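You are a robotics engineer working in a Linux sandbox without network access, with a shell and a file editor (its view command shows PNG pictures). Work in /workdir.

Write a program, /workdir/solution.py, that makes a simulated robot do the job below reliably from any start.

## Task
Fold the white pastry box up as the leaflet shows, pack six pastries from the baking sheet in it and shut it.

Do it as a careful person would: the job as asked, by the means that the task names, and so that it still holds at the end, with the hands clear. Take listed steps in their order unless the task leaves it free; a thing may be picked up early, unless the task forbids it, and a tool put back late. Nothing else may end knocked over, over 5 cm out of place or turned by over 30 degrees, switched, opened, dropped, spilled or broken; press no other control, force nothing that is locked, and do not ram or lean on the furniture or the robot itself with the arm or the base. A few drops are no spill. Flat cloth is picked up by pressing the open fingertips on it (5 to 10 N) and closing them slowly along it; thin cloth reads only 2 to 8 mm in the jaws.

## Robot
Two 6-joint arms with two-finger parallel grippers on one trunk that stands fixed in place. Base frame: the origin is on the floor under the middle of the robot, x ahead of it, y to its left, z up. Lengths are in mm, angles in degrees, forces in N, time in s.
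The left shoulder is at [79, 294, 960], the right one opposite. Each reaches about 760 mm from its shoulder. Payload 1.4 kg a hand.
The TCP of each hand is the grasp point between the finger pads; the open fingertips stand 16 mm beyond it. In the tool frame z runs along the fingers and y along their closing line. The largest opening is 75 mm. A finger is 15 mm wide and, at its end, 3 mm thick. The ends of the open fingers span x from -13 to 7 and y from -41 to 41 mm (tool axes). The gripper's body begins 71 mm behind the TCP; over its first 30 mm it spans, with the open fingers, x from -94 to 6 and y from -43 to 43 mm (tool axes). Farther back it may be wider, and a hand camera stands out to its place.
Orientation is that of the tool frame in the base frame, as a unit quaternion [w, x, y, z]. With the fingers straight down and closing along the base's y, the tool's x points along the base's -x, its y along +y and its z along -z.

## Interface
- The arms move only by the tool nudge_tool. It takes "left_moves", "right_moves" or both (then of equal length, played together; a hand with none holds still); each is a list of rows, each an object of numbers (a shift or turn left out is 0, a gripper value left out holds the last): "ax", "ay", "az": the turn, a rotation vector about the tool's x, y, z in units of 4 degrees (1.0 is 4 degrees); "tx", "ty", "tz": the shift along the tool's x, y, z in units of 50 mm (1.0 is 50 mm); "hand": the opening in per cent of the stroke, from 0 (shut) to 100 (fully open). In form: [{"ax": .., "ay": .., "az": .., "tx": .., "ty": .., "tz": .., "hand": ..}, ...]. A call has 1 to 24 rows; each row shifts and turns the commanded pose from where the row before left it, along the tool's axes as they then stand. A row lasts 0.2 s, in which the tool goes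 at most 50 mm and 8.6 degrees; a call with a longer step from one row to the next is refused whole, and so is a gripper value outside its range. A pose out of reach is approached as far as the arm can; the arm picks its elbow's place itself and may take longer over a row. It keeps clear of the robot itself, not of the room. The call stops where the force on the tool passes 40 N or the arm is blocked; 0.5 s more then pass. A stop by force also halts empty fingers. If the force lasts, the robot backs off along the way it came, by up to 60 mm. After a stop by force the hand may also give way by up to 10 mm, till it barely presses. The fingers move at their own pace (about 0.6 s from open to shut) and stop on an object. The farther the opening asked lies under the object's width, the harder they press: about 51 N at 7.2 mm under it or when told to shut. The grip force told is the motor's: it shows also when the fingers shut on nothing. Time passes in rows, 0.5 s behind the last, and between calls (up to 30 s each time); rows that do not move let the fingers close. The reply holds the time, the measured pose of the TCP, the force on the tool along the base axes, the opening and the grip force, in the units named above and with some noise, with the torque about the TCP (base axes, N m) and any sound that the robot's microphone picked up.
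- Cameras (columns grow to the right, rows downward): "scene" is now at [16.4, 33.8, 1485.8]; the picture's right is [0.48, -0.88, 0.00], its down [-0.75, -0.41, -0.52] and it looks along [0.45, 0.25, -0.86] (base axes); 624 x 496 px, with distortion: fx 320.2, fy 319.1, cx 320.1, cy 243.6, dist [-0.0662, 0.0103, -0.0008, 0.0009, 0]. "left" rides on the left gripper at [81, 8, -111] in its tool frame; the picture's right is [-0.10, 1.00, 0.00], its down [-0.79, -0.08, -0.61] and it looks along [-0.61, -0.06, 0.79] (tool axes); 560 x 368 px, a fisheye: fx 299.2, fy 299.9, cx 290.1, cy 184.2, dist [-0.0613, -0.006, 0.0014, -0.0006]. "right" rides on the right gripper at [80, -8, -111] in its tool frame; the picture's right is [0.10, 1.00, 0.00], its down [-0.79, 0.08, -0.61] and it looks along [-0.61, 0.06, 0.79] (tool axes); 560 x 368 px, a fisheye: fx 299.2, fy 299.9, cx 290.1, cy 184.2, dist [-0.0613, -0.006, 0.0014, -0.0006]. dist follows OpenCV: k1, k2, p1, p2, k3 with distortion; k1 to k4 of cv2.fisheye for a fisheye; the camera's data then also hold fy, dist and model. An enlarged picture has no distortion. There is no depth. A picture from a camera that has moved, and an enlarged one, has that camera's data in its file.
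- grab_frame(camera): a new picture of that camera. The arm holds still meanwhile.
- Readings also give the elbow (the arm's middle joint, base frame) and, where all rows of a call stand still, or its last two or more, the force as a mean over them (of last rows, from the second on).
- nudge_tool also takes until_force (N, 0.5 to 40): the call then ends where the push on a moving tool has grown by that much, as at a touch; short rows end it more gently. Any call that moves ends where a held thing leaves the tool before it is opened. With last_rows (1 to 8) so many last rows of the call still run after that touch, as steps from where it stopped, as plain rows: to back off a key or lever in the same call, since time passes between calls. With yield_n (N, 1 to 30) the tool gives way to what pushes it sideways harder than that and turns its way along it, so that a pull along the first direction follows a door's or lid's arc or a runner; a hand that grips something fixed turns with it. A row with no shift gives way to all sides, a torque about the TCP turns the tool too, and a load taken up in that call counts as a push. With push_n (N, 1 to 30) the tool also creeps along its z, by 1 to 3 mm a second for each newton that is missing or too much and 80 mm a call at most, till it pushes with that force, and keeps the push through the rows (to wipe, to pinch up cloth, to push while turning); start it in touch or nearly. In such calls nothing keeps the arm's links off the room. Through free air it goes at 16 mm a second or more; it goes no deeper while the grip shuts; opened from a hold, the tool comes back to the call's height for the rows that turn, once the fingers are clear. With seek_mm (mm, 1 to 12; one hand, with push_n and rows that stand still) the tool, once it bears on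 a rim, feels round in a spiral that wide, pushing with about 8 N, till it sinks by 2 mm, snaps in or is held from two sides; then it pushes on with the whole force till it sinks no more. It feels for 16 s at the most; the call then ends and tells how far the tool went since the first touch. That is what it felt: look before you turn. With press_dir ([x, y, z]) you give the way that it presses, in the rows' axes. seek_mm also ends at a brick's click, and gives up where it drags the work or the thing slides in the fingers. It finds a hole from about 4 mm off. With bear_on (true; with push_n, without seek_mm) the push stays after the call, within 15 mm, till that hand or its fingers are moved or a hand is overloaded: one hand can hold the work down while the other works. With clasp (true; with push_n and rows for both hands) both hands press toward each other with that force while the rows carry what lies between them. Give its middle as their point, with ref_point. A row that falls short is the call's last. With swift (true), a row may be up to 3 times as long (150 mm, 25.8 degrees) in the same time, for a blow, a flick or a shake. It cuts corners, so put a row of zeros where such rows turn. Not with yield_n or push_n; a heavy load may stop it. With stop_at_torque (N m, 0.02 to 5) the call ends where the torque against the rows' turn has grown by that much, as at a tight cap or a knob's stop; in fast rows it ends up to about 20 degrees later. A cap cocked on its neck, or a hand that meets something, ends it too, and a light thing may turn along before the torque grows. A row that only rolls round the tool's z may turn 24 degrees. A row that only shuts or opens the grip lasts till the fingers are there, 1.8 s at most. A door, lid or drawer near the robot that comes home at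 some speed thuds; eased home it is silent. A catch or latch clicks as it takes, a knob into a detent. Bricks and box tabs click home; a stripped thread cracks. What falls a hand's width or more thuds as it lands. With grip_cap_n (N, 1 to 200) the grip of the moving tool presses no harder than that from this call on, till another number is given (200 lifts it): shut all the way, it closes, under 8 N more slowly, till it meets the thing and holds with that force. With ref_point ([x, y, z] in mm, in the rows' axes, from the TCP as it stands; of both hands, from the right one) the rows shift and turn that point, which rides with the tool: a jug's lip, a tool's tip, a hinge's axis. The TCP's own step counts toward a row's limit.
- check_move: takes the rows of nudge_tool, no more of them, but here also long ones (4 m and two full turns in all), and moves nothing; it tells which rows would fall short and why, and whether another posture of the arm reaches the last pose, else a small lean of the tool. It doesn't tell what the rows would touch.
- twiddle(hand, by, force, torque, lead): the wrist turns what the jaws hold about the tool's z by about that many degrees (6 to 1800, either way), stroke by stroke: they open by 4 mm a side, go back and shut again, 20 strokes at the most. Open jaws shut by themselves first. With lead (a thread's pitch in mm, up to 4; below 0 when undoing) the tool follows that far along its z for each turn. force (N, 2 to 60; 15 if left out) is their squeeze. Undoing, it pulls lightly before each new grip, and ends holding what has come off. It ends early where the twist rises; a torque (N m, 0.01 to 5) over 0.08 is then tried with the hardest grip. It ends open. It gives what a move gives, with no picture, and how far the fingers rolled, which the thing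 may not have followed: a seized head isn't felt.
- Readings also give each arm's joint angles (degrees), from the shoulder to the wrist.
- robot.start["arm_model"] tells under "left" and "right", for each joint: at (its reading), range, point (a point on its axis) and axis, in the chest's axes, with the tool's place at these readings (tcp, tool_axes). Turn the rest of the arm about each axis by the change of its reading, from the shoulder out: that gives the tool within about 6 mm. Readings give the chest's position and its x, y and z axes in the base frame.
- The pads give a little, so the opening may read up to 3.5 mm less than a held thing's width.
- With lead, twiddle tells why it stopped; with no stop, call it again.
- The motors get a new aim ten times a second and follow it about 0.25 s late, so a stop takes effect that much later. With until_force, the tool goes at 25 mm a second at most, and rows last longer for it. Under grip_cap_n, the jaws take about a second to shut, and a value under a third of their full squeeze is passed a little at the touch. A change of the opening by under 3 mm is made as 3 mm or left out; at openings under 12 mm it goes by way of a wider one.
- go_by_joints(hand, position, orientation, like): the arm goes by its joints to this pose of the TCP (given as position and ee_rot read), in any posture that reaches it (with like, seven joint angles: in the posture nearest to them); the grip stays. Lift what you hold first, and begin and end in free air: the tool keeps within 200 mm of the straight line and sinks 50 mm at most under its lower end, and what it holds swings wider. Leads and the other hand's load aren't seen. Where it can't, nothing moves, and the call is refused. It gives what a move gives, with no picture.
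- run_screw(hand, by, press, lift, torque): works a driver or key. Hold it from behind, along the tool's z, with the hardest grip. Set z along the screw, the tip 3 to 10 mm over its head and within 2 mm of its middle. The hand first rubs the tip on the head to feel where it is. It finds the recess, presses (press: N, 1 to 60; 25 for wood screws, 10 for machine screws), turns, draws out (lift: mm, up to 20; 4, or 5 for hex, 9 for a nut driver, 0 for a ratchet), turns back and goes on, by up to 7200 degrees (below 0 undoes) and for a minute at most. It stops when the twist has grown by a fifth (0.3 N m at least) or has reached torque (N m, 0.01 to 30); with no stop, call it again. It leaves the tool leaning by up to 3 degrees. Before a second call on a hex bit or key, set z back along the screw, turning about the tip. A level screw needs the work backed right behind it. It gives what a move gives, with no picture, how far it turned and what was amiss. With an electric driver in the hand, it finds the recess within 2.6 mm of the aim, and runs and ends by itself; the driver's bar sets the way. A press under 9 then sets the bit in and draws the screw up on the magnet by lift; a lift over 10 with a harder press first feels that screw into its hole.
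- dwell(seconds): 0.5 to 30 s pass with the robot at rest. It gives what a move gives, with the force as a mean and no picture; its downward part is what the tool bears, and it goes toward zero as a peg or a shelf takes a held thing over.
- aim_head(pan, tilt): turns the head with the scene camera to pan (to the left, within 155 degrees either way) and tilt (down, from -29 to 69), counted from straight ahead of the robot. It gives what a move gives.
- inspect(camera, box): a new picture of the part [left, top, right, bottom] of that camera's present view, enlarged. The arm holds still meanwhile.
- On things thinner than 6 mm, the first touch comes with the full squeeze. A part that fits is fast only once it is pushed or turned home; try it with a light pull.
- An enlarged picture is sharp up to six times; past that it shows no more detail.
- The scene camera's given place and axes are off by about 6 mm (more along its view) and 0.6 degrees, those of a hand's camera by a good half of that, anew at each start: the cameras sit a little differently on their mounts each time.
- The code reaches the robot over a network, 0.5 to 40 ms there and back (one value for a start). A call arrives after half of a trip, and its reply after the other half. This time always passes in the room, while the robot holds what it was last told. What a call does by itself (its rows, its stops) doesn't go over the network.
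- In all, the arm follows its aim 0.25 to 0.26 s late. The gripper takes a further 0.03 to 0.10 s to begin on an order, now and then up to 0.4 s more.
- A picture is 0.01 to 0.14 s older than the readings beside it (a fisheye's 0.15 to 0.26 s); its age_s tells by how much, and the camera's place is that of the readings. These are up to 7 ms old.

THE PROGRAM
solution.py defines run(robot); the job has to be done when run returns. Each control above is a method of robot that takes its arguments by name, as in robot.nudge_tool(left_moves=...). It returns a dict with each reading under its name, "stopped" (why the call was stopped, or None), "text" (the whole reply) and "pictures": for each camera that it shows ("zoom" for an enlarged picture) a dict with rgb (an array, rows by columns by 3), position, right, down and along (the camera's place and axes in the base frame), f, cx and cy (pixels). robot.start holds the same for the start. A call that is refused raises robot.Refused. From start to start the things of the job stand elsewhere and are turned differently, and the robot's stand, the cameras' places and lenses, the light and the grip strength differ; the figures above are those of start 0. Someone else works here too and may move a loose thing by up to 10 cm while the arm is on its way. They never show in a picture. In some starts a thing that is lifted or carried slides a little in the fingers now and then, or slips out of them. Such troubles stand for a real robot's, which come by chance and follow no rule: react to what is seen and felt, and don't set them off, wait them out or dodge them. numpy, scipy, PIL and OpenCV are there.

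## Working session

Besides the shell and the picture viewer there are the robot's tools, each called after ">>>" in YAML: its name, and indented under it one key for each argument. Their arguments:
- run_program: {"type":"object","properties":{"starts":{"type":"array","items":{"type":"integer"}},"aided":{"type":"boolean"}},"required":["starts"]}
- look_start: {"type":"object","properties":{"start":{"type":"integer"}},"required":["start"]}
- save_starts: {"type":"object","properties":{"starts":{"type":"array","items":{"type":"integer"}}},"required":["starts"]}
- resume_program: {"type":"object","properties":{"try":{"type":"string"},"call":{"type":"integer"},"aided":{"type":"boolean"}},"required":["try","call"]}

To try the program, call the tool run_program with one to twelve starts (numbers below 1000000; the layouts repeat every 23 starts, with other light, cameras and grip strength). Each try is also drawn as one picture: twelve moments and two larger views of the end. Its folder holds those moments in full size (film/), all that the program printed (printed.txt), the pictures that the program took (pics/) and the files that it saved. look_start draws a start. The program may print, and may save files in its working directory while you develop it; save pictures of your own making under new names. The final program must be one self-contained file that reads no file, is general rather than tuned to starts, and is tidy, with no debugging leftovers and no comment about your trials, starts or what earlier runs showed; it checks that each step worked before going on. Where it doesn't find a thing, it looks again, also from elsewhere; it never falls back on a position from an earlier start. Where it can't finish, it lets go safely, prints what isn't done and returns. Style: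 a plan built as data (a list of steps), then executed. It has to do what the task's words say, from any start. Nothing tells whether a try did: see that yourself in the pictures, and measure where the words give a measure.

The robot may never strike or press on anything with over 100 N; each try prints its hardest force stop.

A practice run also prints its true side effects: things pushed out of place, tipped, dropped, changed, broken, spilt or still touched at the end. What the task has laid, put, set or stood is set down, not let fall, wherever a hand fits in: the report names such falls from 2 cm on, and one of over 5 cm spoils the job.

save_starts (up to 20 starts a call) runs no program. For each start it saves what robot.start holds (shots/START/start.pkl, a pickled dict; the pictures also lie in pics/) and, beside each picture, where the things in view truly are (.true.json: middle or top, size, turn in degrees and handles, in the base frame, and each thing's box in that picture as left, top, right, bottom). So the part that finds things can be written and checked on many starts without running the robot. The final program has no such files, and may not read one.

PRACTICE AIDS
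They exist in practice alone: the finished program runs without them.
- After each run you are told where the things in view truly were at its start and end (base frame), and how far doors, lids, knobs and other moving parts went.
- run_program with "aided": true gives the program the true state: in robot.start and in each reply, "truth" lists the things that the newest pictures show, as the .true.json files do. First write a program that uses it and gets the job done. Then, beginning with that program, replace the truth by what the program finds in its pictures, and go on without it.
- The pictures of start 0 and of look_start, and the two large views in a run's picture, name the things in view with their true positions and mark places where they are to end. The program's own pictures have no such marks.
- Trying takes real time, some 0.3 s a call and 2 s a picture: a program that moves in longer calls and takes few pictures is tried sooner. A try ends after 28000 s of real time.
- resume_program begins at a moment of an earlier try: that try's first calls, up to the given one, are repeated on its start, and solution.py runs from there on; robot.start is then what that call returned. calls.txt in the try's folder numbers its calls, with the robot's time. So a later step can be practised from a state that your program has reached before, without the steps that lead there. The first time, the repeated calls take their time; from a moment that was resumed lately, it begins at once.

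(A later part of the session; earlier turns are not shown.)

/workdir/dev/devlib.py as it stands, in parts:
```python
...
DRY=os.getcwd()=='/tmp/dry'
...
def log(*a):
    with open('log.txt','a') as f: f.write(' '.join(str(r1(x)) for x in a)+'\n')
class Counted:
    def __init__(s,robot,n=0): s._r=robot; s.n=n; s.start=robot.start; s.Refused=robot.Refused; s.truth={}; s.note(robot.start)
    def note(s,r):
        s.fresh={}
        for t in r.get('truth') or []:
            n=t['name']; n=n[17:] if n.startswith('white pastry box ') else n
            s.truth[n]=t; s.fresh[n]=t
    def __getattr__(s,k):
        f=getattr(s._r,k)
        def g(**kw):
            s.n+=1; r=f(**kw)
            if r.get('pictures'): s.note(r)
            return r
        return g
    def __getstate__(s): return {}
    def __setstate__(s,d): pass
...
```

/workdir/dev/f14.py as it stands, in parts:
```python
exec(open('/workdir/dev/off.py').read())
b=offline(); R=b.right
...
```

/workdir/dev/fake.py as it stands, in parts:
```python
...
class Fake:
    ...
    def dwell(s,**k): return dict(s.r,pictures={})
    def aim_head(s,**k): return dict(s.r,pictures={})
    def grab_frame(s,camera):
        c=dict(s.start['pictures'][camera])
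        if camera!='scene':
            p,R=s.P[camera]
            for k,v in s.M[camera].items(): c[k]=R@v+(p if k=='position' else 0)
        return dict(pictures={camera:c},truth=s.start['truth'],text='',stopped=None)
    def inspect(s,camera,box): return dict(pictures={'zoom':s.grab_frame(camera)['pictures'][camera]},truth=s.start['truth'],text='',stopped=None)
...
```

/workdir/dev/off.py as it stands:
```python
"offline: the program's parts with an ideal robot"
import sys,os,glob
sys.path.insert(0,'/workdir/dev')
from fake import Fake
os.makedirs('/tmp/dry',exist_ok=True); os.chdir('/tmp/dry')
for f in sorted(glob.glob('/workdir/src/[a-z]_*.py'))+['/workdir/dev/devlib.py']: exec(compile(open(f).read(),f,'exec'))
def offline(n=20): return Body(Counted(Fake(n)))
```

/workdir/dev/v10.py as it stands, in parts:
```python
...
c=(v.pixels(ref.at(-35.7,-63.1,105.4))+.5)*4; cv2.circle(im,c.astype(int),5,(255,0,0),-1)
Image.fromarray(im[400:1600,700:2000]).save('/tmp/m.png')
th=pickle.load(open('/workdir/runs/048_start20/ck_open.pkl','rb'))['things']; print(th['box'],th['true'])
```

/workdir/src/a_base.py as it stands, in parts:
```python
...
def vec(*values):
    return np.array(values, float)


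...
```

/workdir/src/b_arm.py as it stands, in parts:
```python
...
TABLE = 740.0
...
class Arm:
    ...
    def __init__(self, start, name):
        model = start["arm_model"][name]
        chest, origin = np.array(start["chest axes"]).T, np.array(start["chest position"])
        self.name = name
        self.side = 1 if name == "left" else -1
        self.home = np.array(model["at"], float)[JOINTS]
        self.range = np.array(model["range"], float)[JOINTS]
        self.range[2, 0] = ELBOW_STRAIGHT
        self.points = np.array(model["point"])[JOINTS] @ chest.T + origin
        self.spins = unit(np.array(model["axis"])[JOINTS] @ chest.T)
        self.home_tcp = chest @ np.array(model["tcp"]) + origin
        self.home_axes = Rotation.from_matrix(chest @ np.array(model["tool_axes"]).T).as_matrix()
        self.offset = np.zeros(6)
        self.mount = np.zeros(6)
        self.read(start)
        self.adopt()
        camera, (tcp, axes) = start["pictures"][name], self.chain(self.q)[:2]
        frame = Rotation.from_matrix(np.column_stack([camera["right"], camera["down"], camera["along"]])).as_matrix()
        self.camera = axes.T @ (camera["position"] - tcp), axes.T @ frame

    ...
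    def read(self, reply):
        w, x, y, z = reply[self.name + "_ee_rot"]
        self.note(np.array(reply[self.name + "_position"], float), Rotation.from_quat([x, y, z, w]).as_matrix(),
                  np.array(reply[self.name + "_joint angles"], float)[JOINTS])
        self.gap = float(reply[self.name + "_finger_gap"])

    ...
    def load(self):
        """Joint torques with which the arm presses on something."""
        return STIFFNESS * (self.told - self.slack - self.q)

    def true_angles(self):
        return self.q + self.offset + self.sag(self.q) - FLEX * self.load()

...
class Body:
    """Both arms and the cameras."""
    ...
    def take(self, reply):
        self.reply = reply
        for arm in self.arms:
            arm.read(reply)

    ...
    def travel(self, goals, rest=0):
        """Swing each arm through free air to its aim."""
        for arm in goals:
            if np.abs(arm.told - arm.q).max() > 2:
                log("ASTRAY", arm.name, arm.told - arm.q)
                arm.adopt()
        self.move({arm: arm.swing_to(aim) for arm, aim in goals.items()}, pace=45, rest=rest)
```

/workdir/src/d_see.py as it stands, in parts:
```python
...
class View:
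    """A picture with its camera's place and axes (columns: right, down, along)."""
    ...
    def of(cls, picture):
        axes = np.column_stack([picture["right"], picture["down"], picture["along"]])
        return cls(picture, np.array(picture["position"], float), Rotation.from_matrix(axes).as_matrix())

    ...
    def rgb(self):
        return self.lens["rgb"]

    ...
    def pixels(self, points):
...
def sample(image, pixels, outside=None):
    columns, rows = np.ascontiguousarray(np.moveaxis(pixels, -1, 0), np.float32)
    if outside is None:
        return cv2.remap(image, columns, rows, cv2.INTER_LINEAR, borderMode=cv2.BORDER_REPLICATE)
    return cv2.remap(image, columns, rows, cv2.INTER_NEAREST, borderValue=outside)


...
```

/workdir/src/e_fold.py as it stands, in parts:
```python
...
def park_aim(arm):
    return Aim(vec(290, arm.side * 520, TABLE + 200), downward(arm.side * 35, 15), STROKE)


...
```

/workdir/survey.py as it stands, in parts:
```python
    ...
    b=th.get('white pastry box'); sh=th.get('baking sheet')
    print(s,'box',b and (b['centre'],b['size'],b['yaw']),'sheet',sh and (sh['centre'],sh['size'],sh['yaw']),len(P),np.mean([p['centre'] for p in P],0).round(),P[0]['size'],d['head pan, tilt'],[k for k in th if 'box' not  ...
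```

View /workdir/runs/058_start20/film.png

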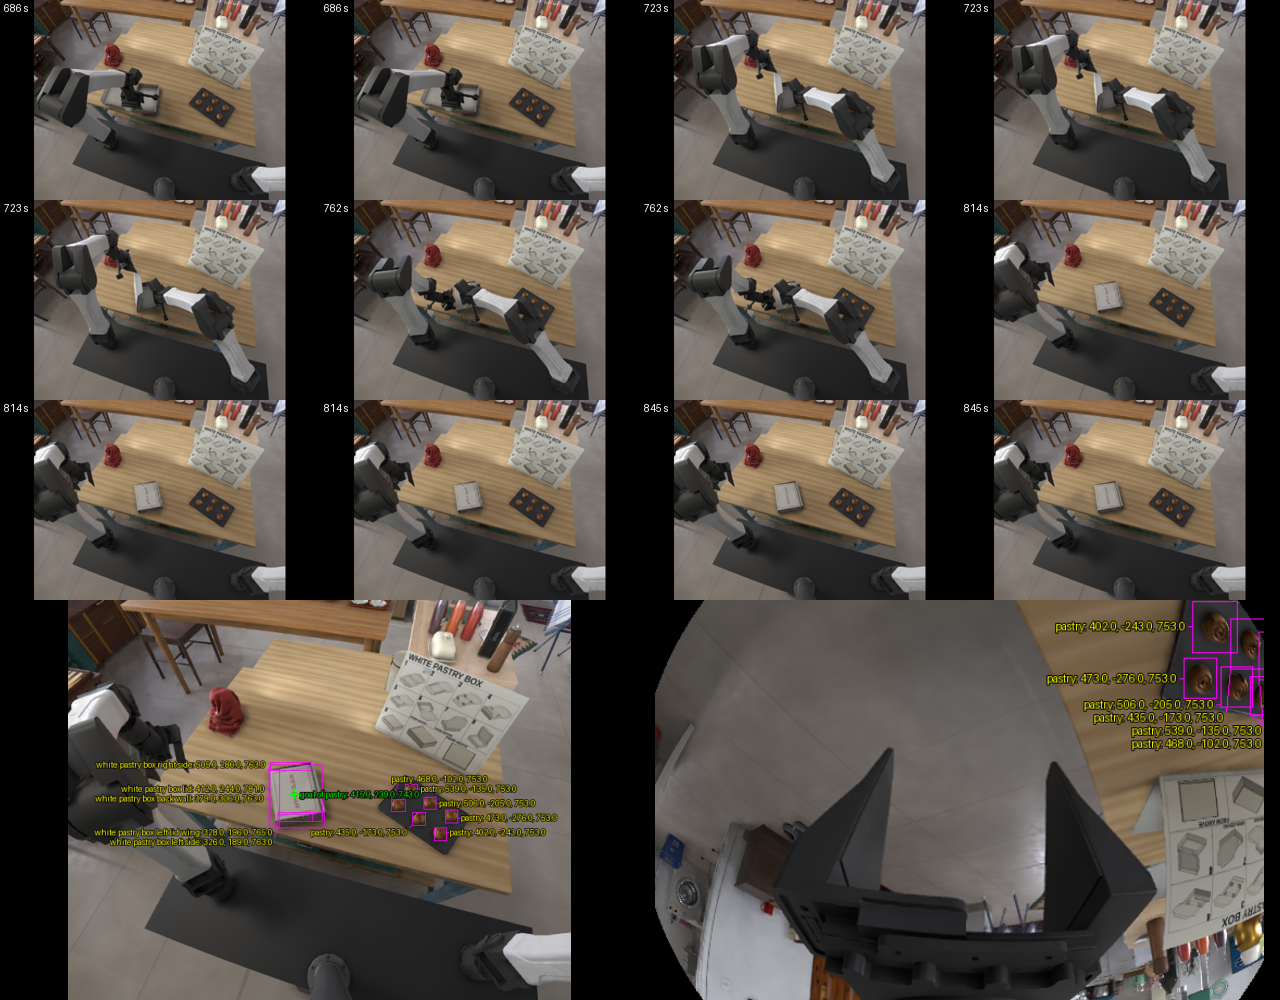

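```bash
cd /workdir; grep -i "click\|heard\|sound" runs/058_start20/*.txt | head; ls runs/058_start20 runs/058_start20/film | head -40; ls shots/0 shots/0/*
```

```text
runs/058_start20:
calls.txt
ck_raised.pkl
film
film.png
log.txt
pics
printed.txt
solution.py

runs/058_start20/film:
00_686s.png
01_686s.png
02_723s.png
03_723s.png
04_723s.png
05_762s.png
06_762s.png
07_814s.png
08_814s.png
09_814s.png
10_845s.png
11_845s.png
shots/0/start.pkl

shots/0:
pics
start.pkl

shots/0/pics:
000_left.json
000_left.png
000_left.true.json
000_right.json
000_right.png
000_right.true.json
000_scene.json
000_scene.png
000_scene.true.json
```

```bash
cd /workdir; cat > dev/v12.py <<'E'
exec(open('/workdir/dev/off.py').read())
tiles=[]
for s in range(23):
    st=pickle.load(open(f'/workdir/shots/{s}/start.pkl','rb')); v=View.of(st['pictures']['scene'])
    xs=np.arange(900,50,-4.); ys=np.arange(800,-500,-4.)
    P=np.stack([*np.meshgrid(xs,ys,indexing='ij'),np.full((len(xs),len(ys)),TABLE)],-1)
    im=sample(v.rgb,v.pixels(P),0).copy()
    for x in (200,400,600): im[int((900-x)/4),::3]=(0,255,255)
    for y in (-200,0,200,400,600): im[::3,int((800-y)/4)]=(0,255,255)
    cv2.putText(im,str(s),(4,18),0,.6,(255,255,0),2); tiles.append(im)
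    if s<23: print(s,st['head pan, tilt'],v.place.round(),v.rgb.shape,end=' | ')
tiles+= [tiles[0]*0]*2
cv2.imwrite('/tmp/m.png',np.vstack([np.hstack(tiles[i:i+5]) for i in range(0,25,5)])[...,::-1])
E
python3 dev/v12.py
```

```text
0 [28.5, 58.9] [  16.   34. 1486.] (496, 624, 3) | 1 [1.6, 59.6] [  24.    2. 1485.] (496, 624, 3) | 2 [-13.4, 58.8] [  23.  -16. 1486.] (496, 624, 3) | 3 [-1.2, 60.4] [  24.   -2. 1482.] (496, 624, 3) | 4 [5.0, 55.7] [  28.    6. 1490.] (496, 624, 3) | 5 [15.6, 60.9] [  20.   18. 1483.] (496, 624, 3) | 6 [7.1, 61.5] [  21.    8. 1483.] (496, 624, 3) | 7 [-4.9, 66.3] [  15.   -5. 1477.] (496, 624, 3) | 8 [18.1, 62.9] [  17.   20. 1481.] (496, 624, 3) | 9 [-15.0, 50.7] [  31.  -21. 1497.] (496, 624, 3) | 10 [12.2, 60.7] [  21.   14. 1484.] (496, 624, 3) | 11 [-2.8, 58.4] [  26.   -4. 1486.] (496, 624, 3) | 12 [-1.5, 60.2] [  23.   -2. 1484.] (496, 624, 3) | 13 [10.0, 56.8] [  26.   13. 1488.] (496, 624, 3) | 14 [-3.0, 57.6] [  26.   -4. 1488.] (496, 624, 3) | 15 [3.2, 61.2] [  22.    4. 1483.] (496, 624, 3) | 16 [12.0, 62.5] [  19.   14. 1482.] (496, 624, 3) | 17 [-2.9, 65.2] [  17.   -3. 1479.] (496, 624, 3) | 18 [-6.3, 59.8] [  23.   -8. 1485.] (496, 624, 3) | 19 [10.9, 61.4] [  21.   13. 1483.] (496, 624, 3) | 20 [14.2, 51.1] [  31.   20. 1496.] (496, 624, 3) | 21 [-3.1, 60.6] [  23.   -4. 1484.] (496, 624, 3) | 22 [-9.7, 61.2] [  21.  -12. 1483.] (496, 624, 3) | 
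```

View /tmp/m.png

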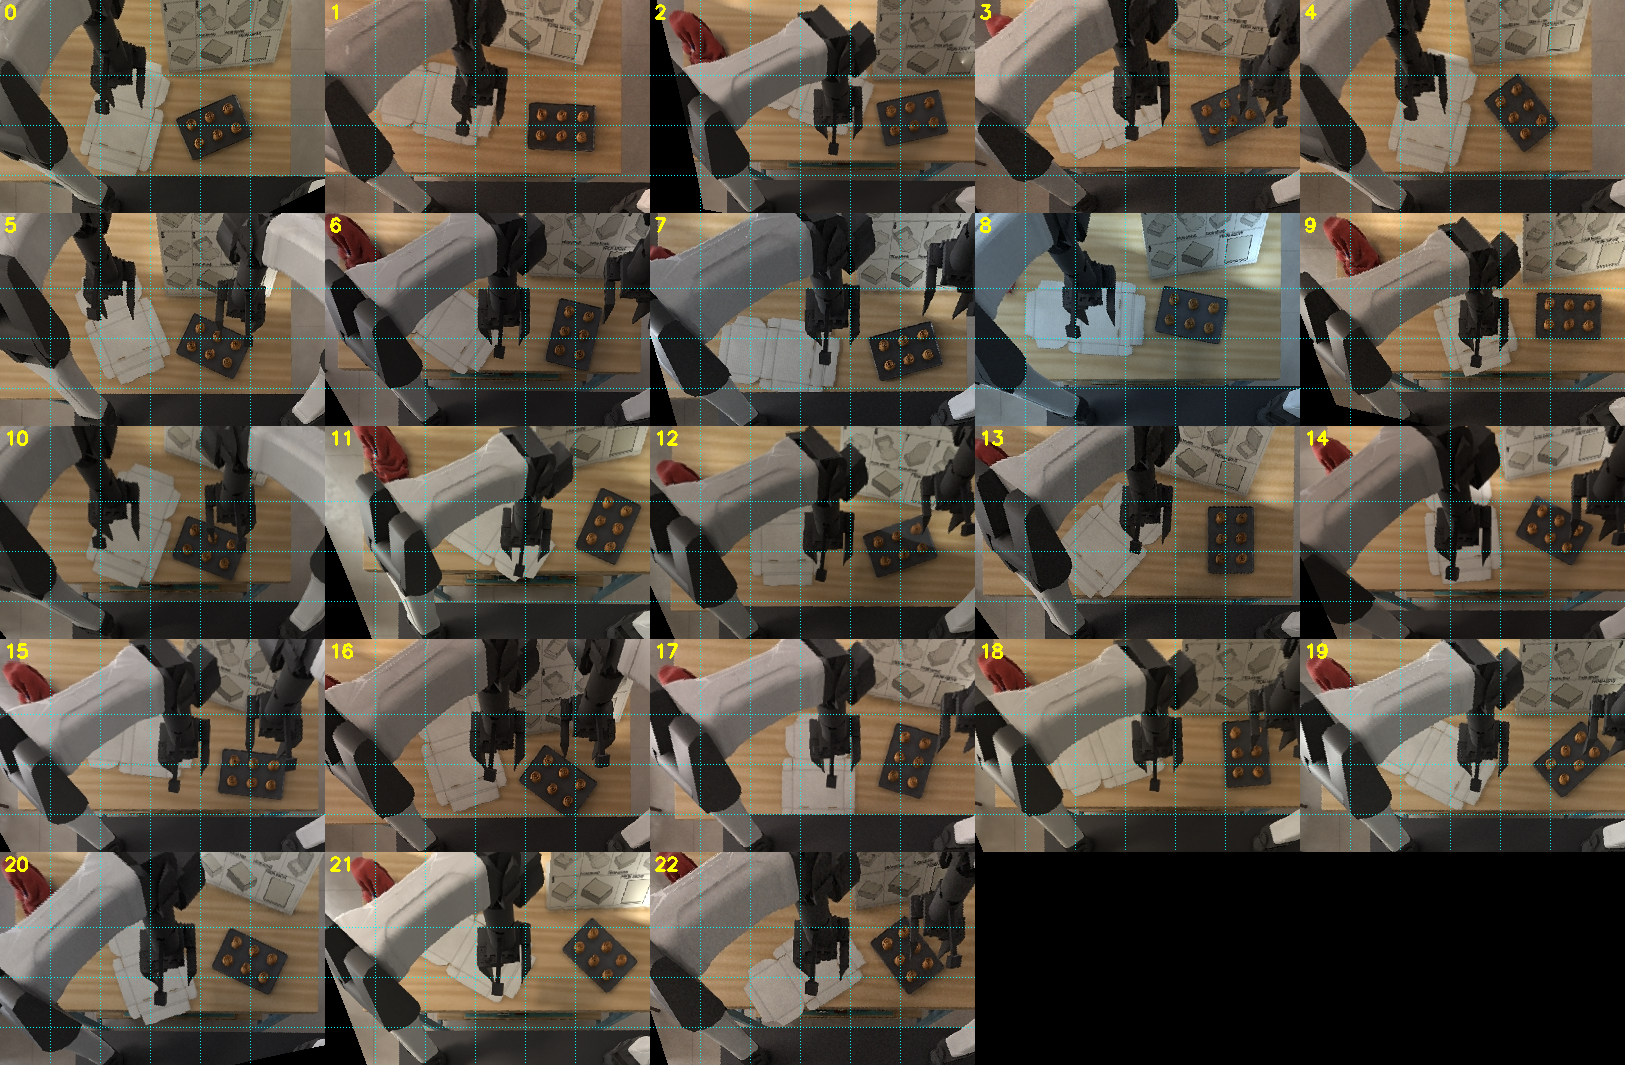

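```bash
cd /workdir; ls runs/042_start20/pics | grep zoom.png | tr '\n' ' '; echo; ls runs/048_start20/pics | grep zoom.png | tr '\n' ' '; grep -n "^\[" runs/042_start20/log.txt | cut -c1-60 | head -40
```

```text
141_zoom.png 151_zoom.png 156_zoom.png 165_zoom.png 171_zoom.png 172_zoom.png 173_zoom.png 174_zoom.png 188_zoom.png 192_zoom.png 207_zoom.png 210_zoom.png 219_zoom.png 222_zoom.png 238_zoom.png 246_zoom.png 247_zoom.png 260_zoom.png 261_zoom.png 268_zoom.png 271_zoom.png 273_zoom.png 275_zoom.png 277_zoom.png 279_zoom.png 281_zoom.png 283_zoom.png 285_zoom.png 287_zoom.png 289_zoom.png 291_zoom.png 293_zoom.png 295_zoom.png 303_zoom.png 304_zoom.png 305_zoom.png 
343_zoom.png 352_zoom.png 359_zoom.png 366_zoom.png 367_zoom.png 368_zoom.png 377_zoom.png 378_zoom.png 379_zoom.png 387_zoom.png 393_zoom.png 394_zoom.png 395_zoom.png 404_zoom.png 405_zoom.png 406_zoom.png 414_zoom.png 420_zoom.png 421_zoom.png 422_zoom.png 432_zoom.png 433_zoom.png 434_zoom.png 3:[121 224s]  bent: [402.9 293.  -92.8] tilt 0 rfe=-28 rs=14
4:[126 231s]  r: [404.4 292.8 -92.8] tilt 0 rfe=-12 rs=88 ls
7:[133 250s]  bent: [403.3 286.6 -93.3] tilt 0 rfe?=-12 rs=8
8:[141 262s] sides: [397.4 247.1  -3.6] tilt 0 rfe?=-12 rs=8
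10:[142 262s]  right back ear: [397.4 247.1  -3.6] tilt 0 rf
14:[154 296s]  twisted: [397.5 247.9  -3.5] tilt 1 rfe=-12 r
15:[157 301s]  right front ear: [397.5 247.9  -3.5] tilt 0 r
19:[170 333s]  twisted: [401.8 248.1  -4.8] tilt 1 rfe=149 r
20:[173 338s]  left back ear: [402.3 247.8  -4.7] tilt 0 rfe
23:[181 362s]  twisted: [403.1 247.4  -5.1] tilt 0 rfe?=88 r
24:[184 366s]  left front ear: [403.1 247.4  -5.1] tilt 0 rf
28:[198 404s]  twisted: [401.6 247.1  -4.1] tilt 0 rfe=88 rs
30:[206 415s] ears: [402.5 247.6  -4.4] tilt 0 rfe=88 rs=88 
34:[219 448s] front: [418.8 250.3  14.7] tilt 0 fw=51 rfe=87
39:[226 463s]  roll: [418.8 250.3  14.7] tilt 0 iw=2 wt=3 fw
41:[228 464s]  roll: [418.8 250.3  14.7] tilt 0 iw=8 wt=10 f
43:[230 465s]  roll: [418.8 250.3  14.7] tilt 0 iw=12 wt=23 
45:[232 466s]  roll: [418.8 250.3  14.7] tilt 0 iw=13 wt=52 
47:[234 468s]  roll: [418.8 250.3  14.7] tilt 0 iw=12 wt=83 
49:[236 469s]  roll: [418.8 250.3  14.7] tilt 0 iw=18 wt=98 
51:[238 470s]  roll: [418.8 250.3  14.7] tilt 0 iw=52 wt=98 
53:[240 471s]  roll: [418.8 250.1  14.9] tilt 0 iw=59 wt=97 
55:[242 472s]  roll: [418.8 249.9  14.9] tilt 0 iw=62 wt=96 
57:[244 474s]  roll: [418.8 249.9  14.9] tilt 0 iw=65 wt=94 
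58:[246 476s]  squeezed: [418.8 250.1  14.9] tilt 0 iw=110 w
61:[248 478s]  pushed: [418.8 250.1  14.9] tilt 0 iw=109 wt=
64:[250 479s]  pushed: [418.8 250.1  14.9] tilt 0 iw=100 wt=
66:[252 482s]  pushed: [418.8 250.1  14.9] tilt 0 iw=100 wt=
67:[261 497s] rolled: [418.9 250.   14.7] tilt 0 iw=99 wt=80
```

```bash
cd /workdir; cat > dev/v13.py <<'E'
import cv2,numpy as np,sys
rows=[]
for f in sys.argv[1:]:
    im=cv2.imread(f).astype(np.float32); b=cv2.GaussianBlur(im,(0,0),.7)
    c=np.log((b[...,0]+8)/(b[...,2]+8)); g=np.clip((c+.9)/1.0*255,0,255)
    rows.append(np.vstack([im,np.dstack([g]*3)]))
cv2.imwrite('/tmp/m.png',np.hstack(rows))
E
python3 dev/v13.py runs/042_start20/pics/246_zoom.png runs/042_start20/pics/171_zoom.png runs/048_start20/pics/432_zoom.png
```

```text
[ WARN:0@0.104] global loadsave.cpp:1063 imwrite_ Unsupported depth image for selected encoder is fallbacked to CV_8U.
```

View /tmp/m.png

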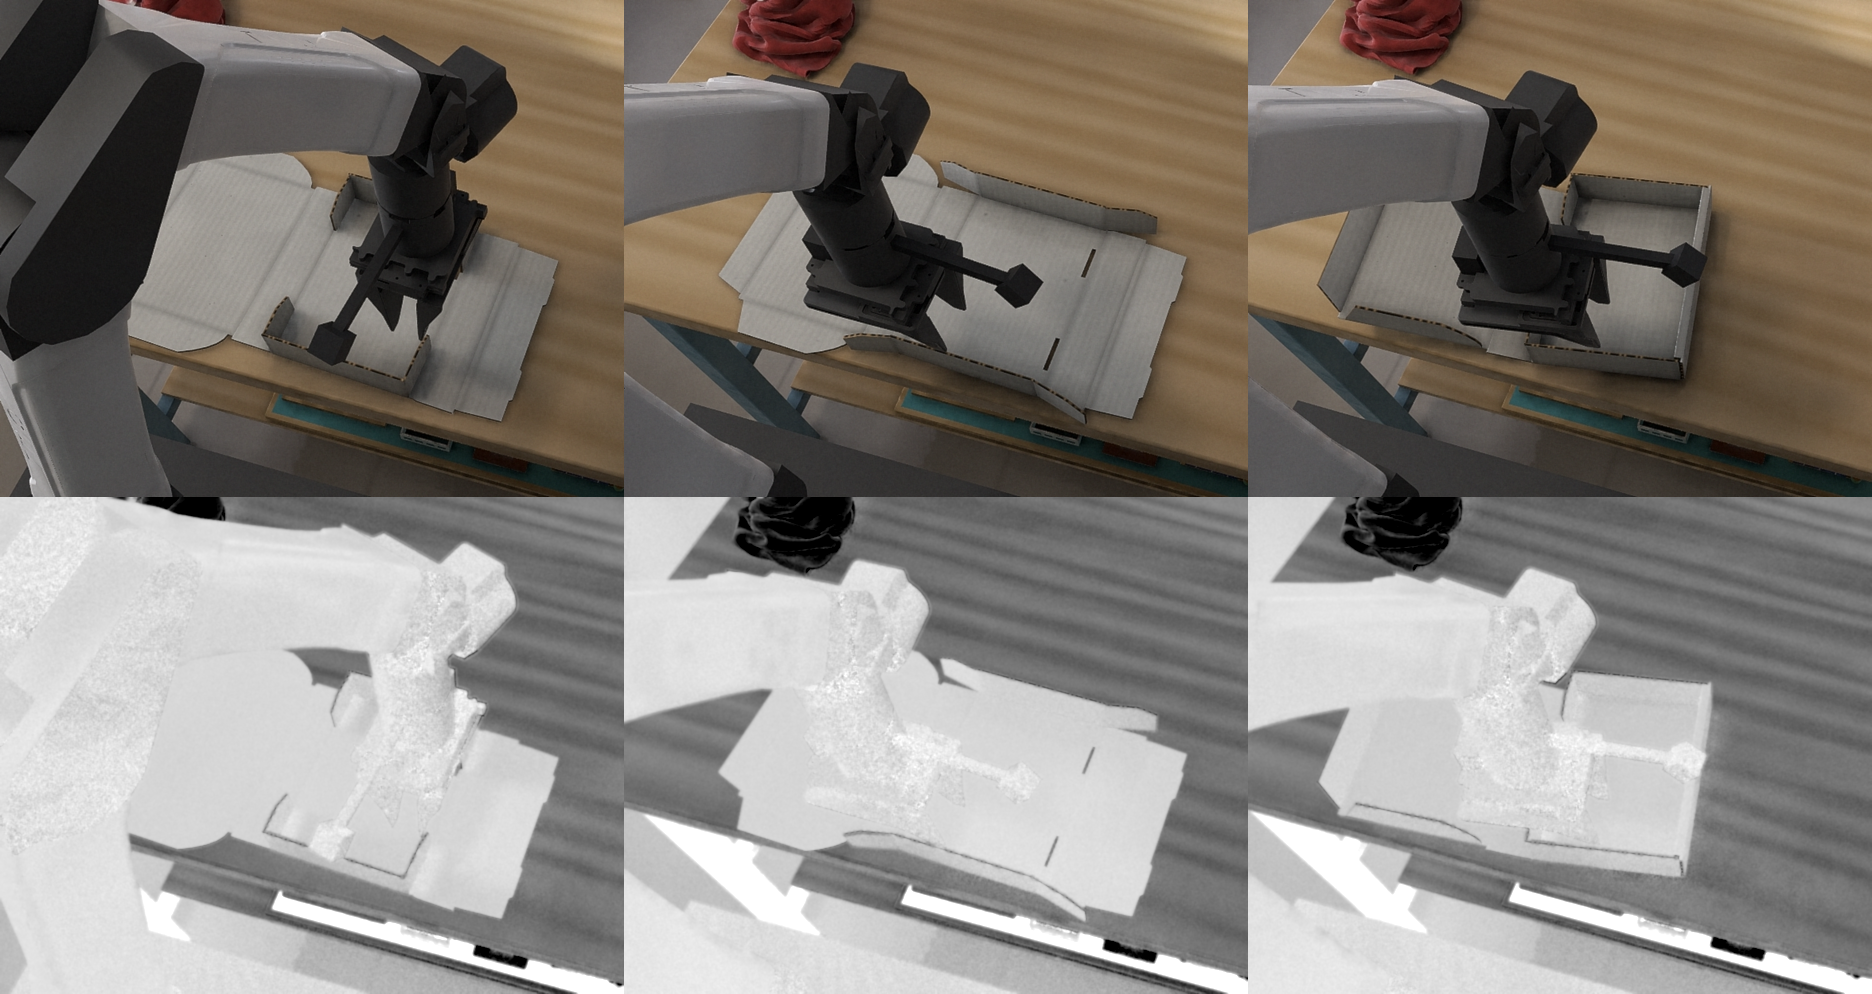

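```bash
cd /workdir; python3 - <<'E'
s=open('dev/devlib.py').read()
s=s.replace("""            if r.get('pictures'): s.note(r)
""","""            if r.get('pictures'):
                s.note(r)
                if not DRY and k in('inspect','grab_frame'): record(s,r)
""")
s=s.replace("class Counted:","""EXTRA={}
def record(s,r):
    for k,p in r['pictures'].items():
        with open('data.pkl','ab') as f: pickle.dump(dict(n=s.n,kind=k,lens={a:b for a,b in p.items() if a!='rgb'},png=cv2.imencode('.png',p['rgb'])[1],truth=r.get('truth'),**{a:g() for a,g in EXTRA.items()}),f)
def records(d):
    with open(d+'/data.pkl','rb') as f:
        while True:
            try: r=pickle.load(f)
            except EOFError: return
            r['lens']['rgb']=cv2.imdecode(r.pop('png'),1); yield r
class Counted:""")
open('dev/devlib.py','w').write(s)
E
cat > dev/x7.py <<'E'
def run(robot):
    t=time.time(); log('begin',time.strftime('%X')); robot=Counted(robot); body=Body(robot)
    EXTRA['arms']=lambda:[(a.true_angles(),a.gap) for a in body.arms]
    pickle.dump({k:v for k,v in robot.start.items() if k!='pictures'}|{'pictures':{k:{a:b for a,b in p.items() if a!='rgb'} for k,p in robot.start['pictures'].items()}},open('start.pkl','wb'))
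    body.travel({a:park_aim(a) for a in body.arms}); body.take(robot.aim_head(pan=14,tilt=58))
    v=View.of(robot.grab_frame(camera='scene')['pictures']['scene'])
    for p,h in(((470,290),150),((420,-170),90)):
        u=v.pixels(vec(*p,TABLE)); robot.inspect(camera='scene',box=[int(u[0]-h),int(u[1]-h*.8),int(u[0]+h),int(u[1]+h*.8)])
    body.take(robot.dwell(seconds=20))
    log('end',time.strftime('%X'),time.time()-t,body.reply['time_s'])
E
dev/mk x7.py; python3 dev/fake.py 3
```

```text
built
dry ok 1 calls 16 rows 4 s; cpu 0.1
```

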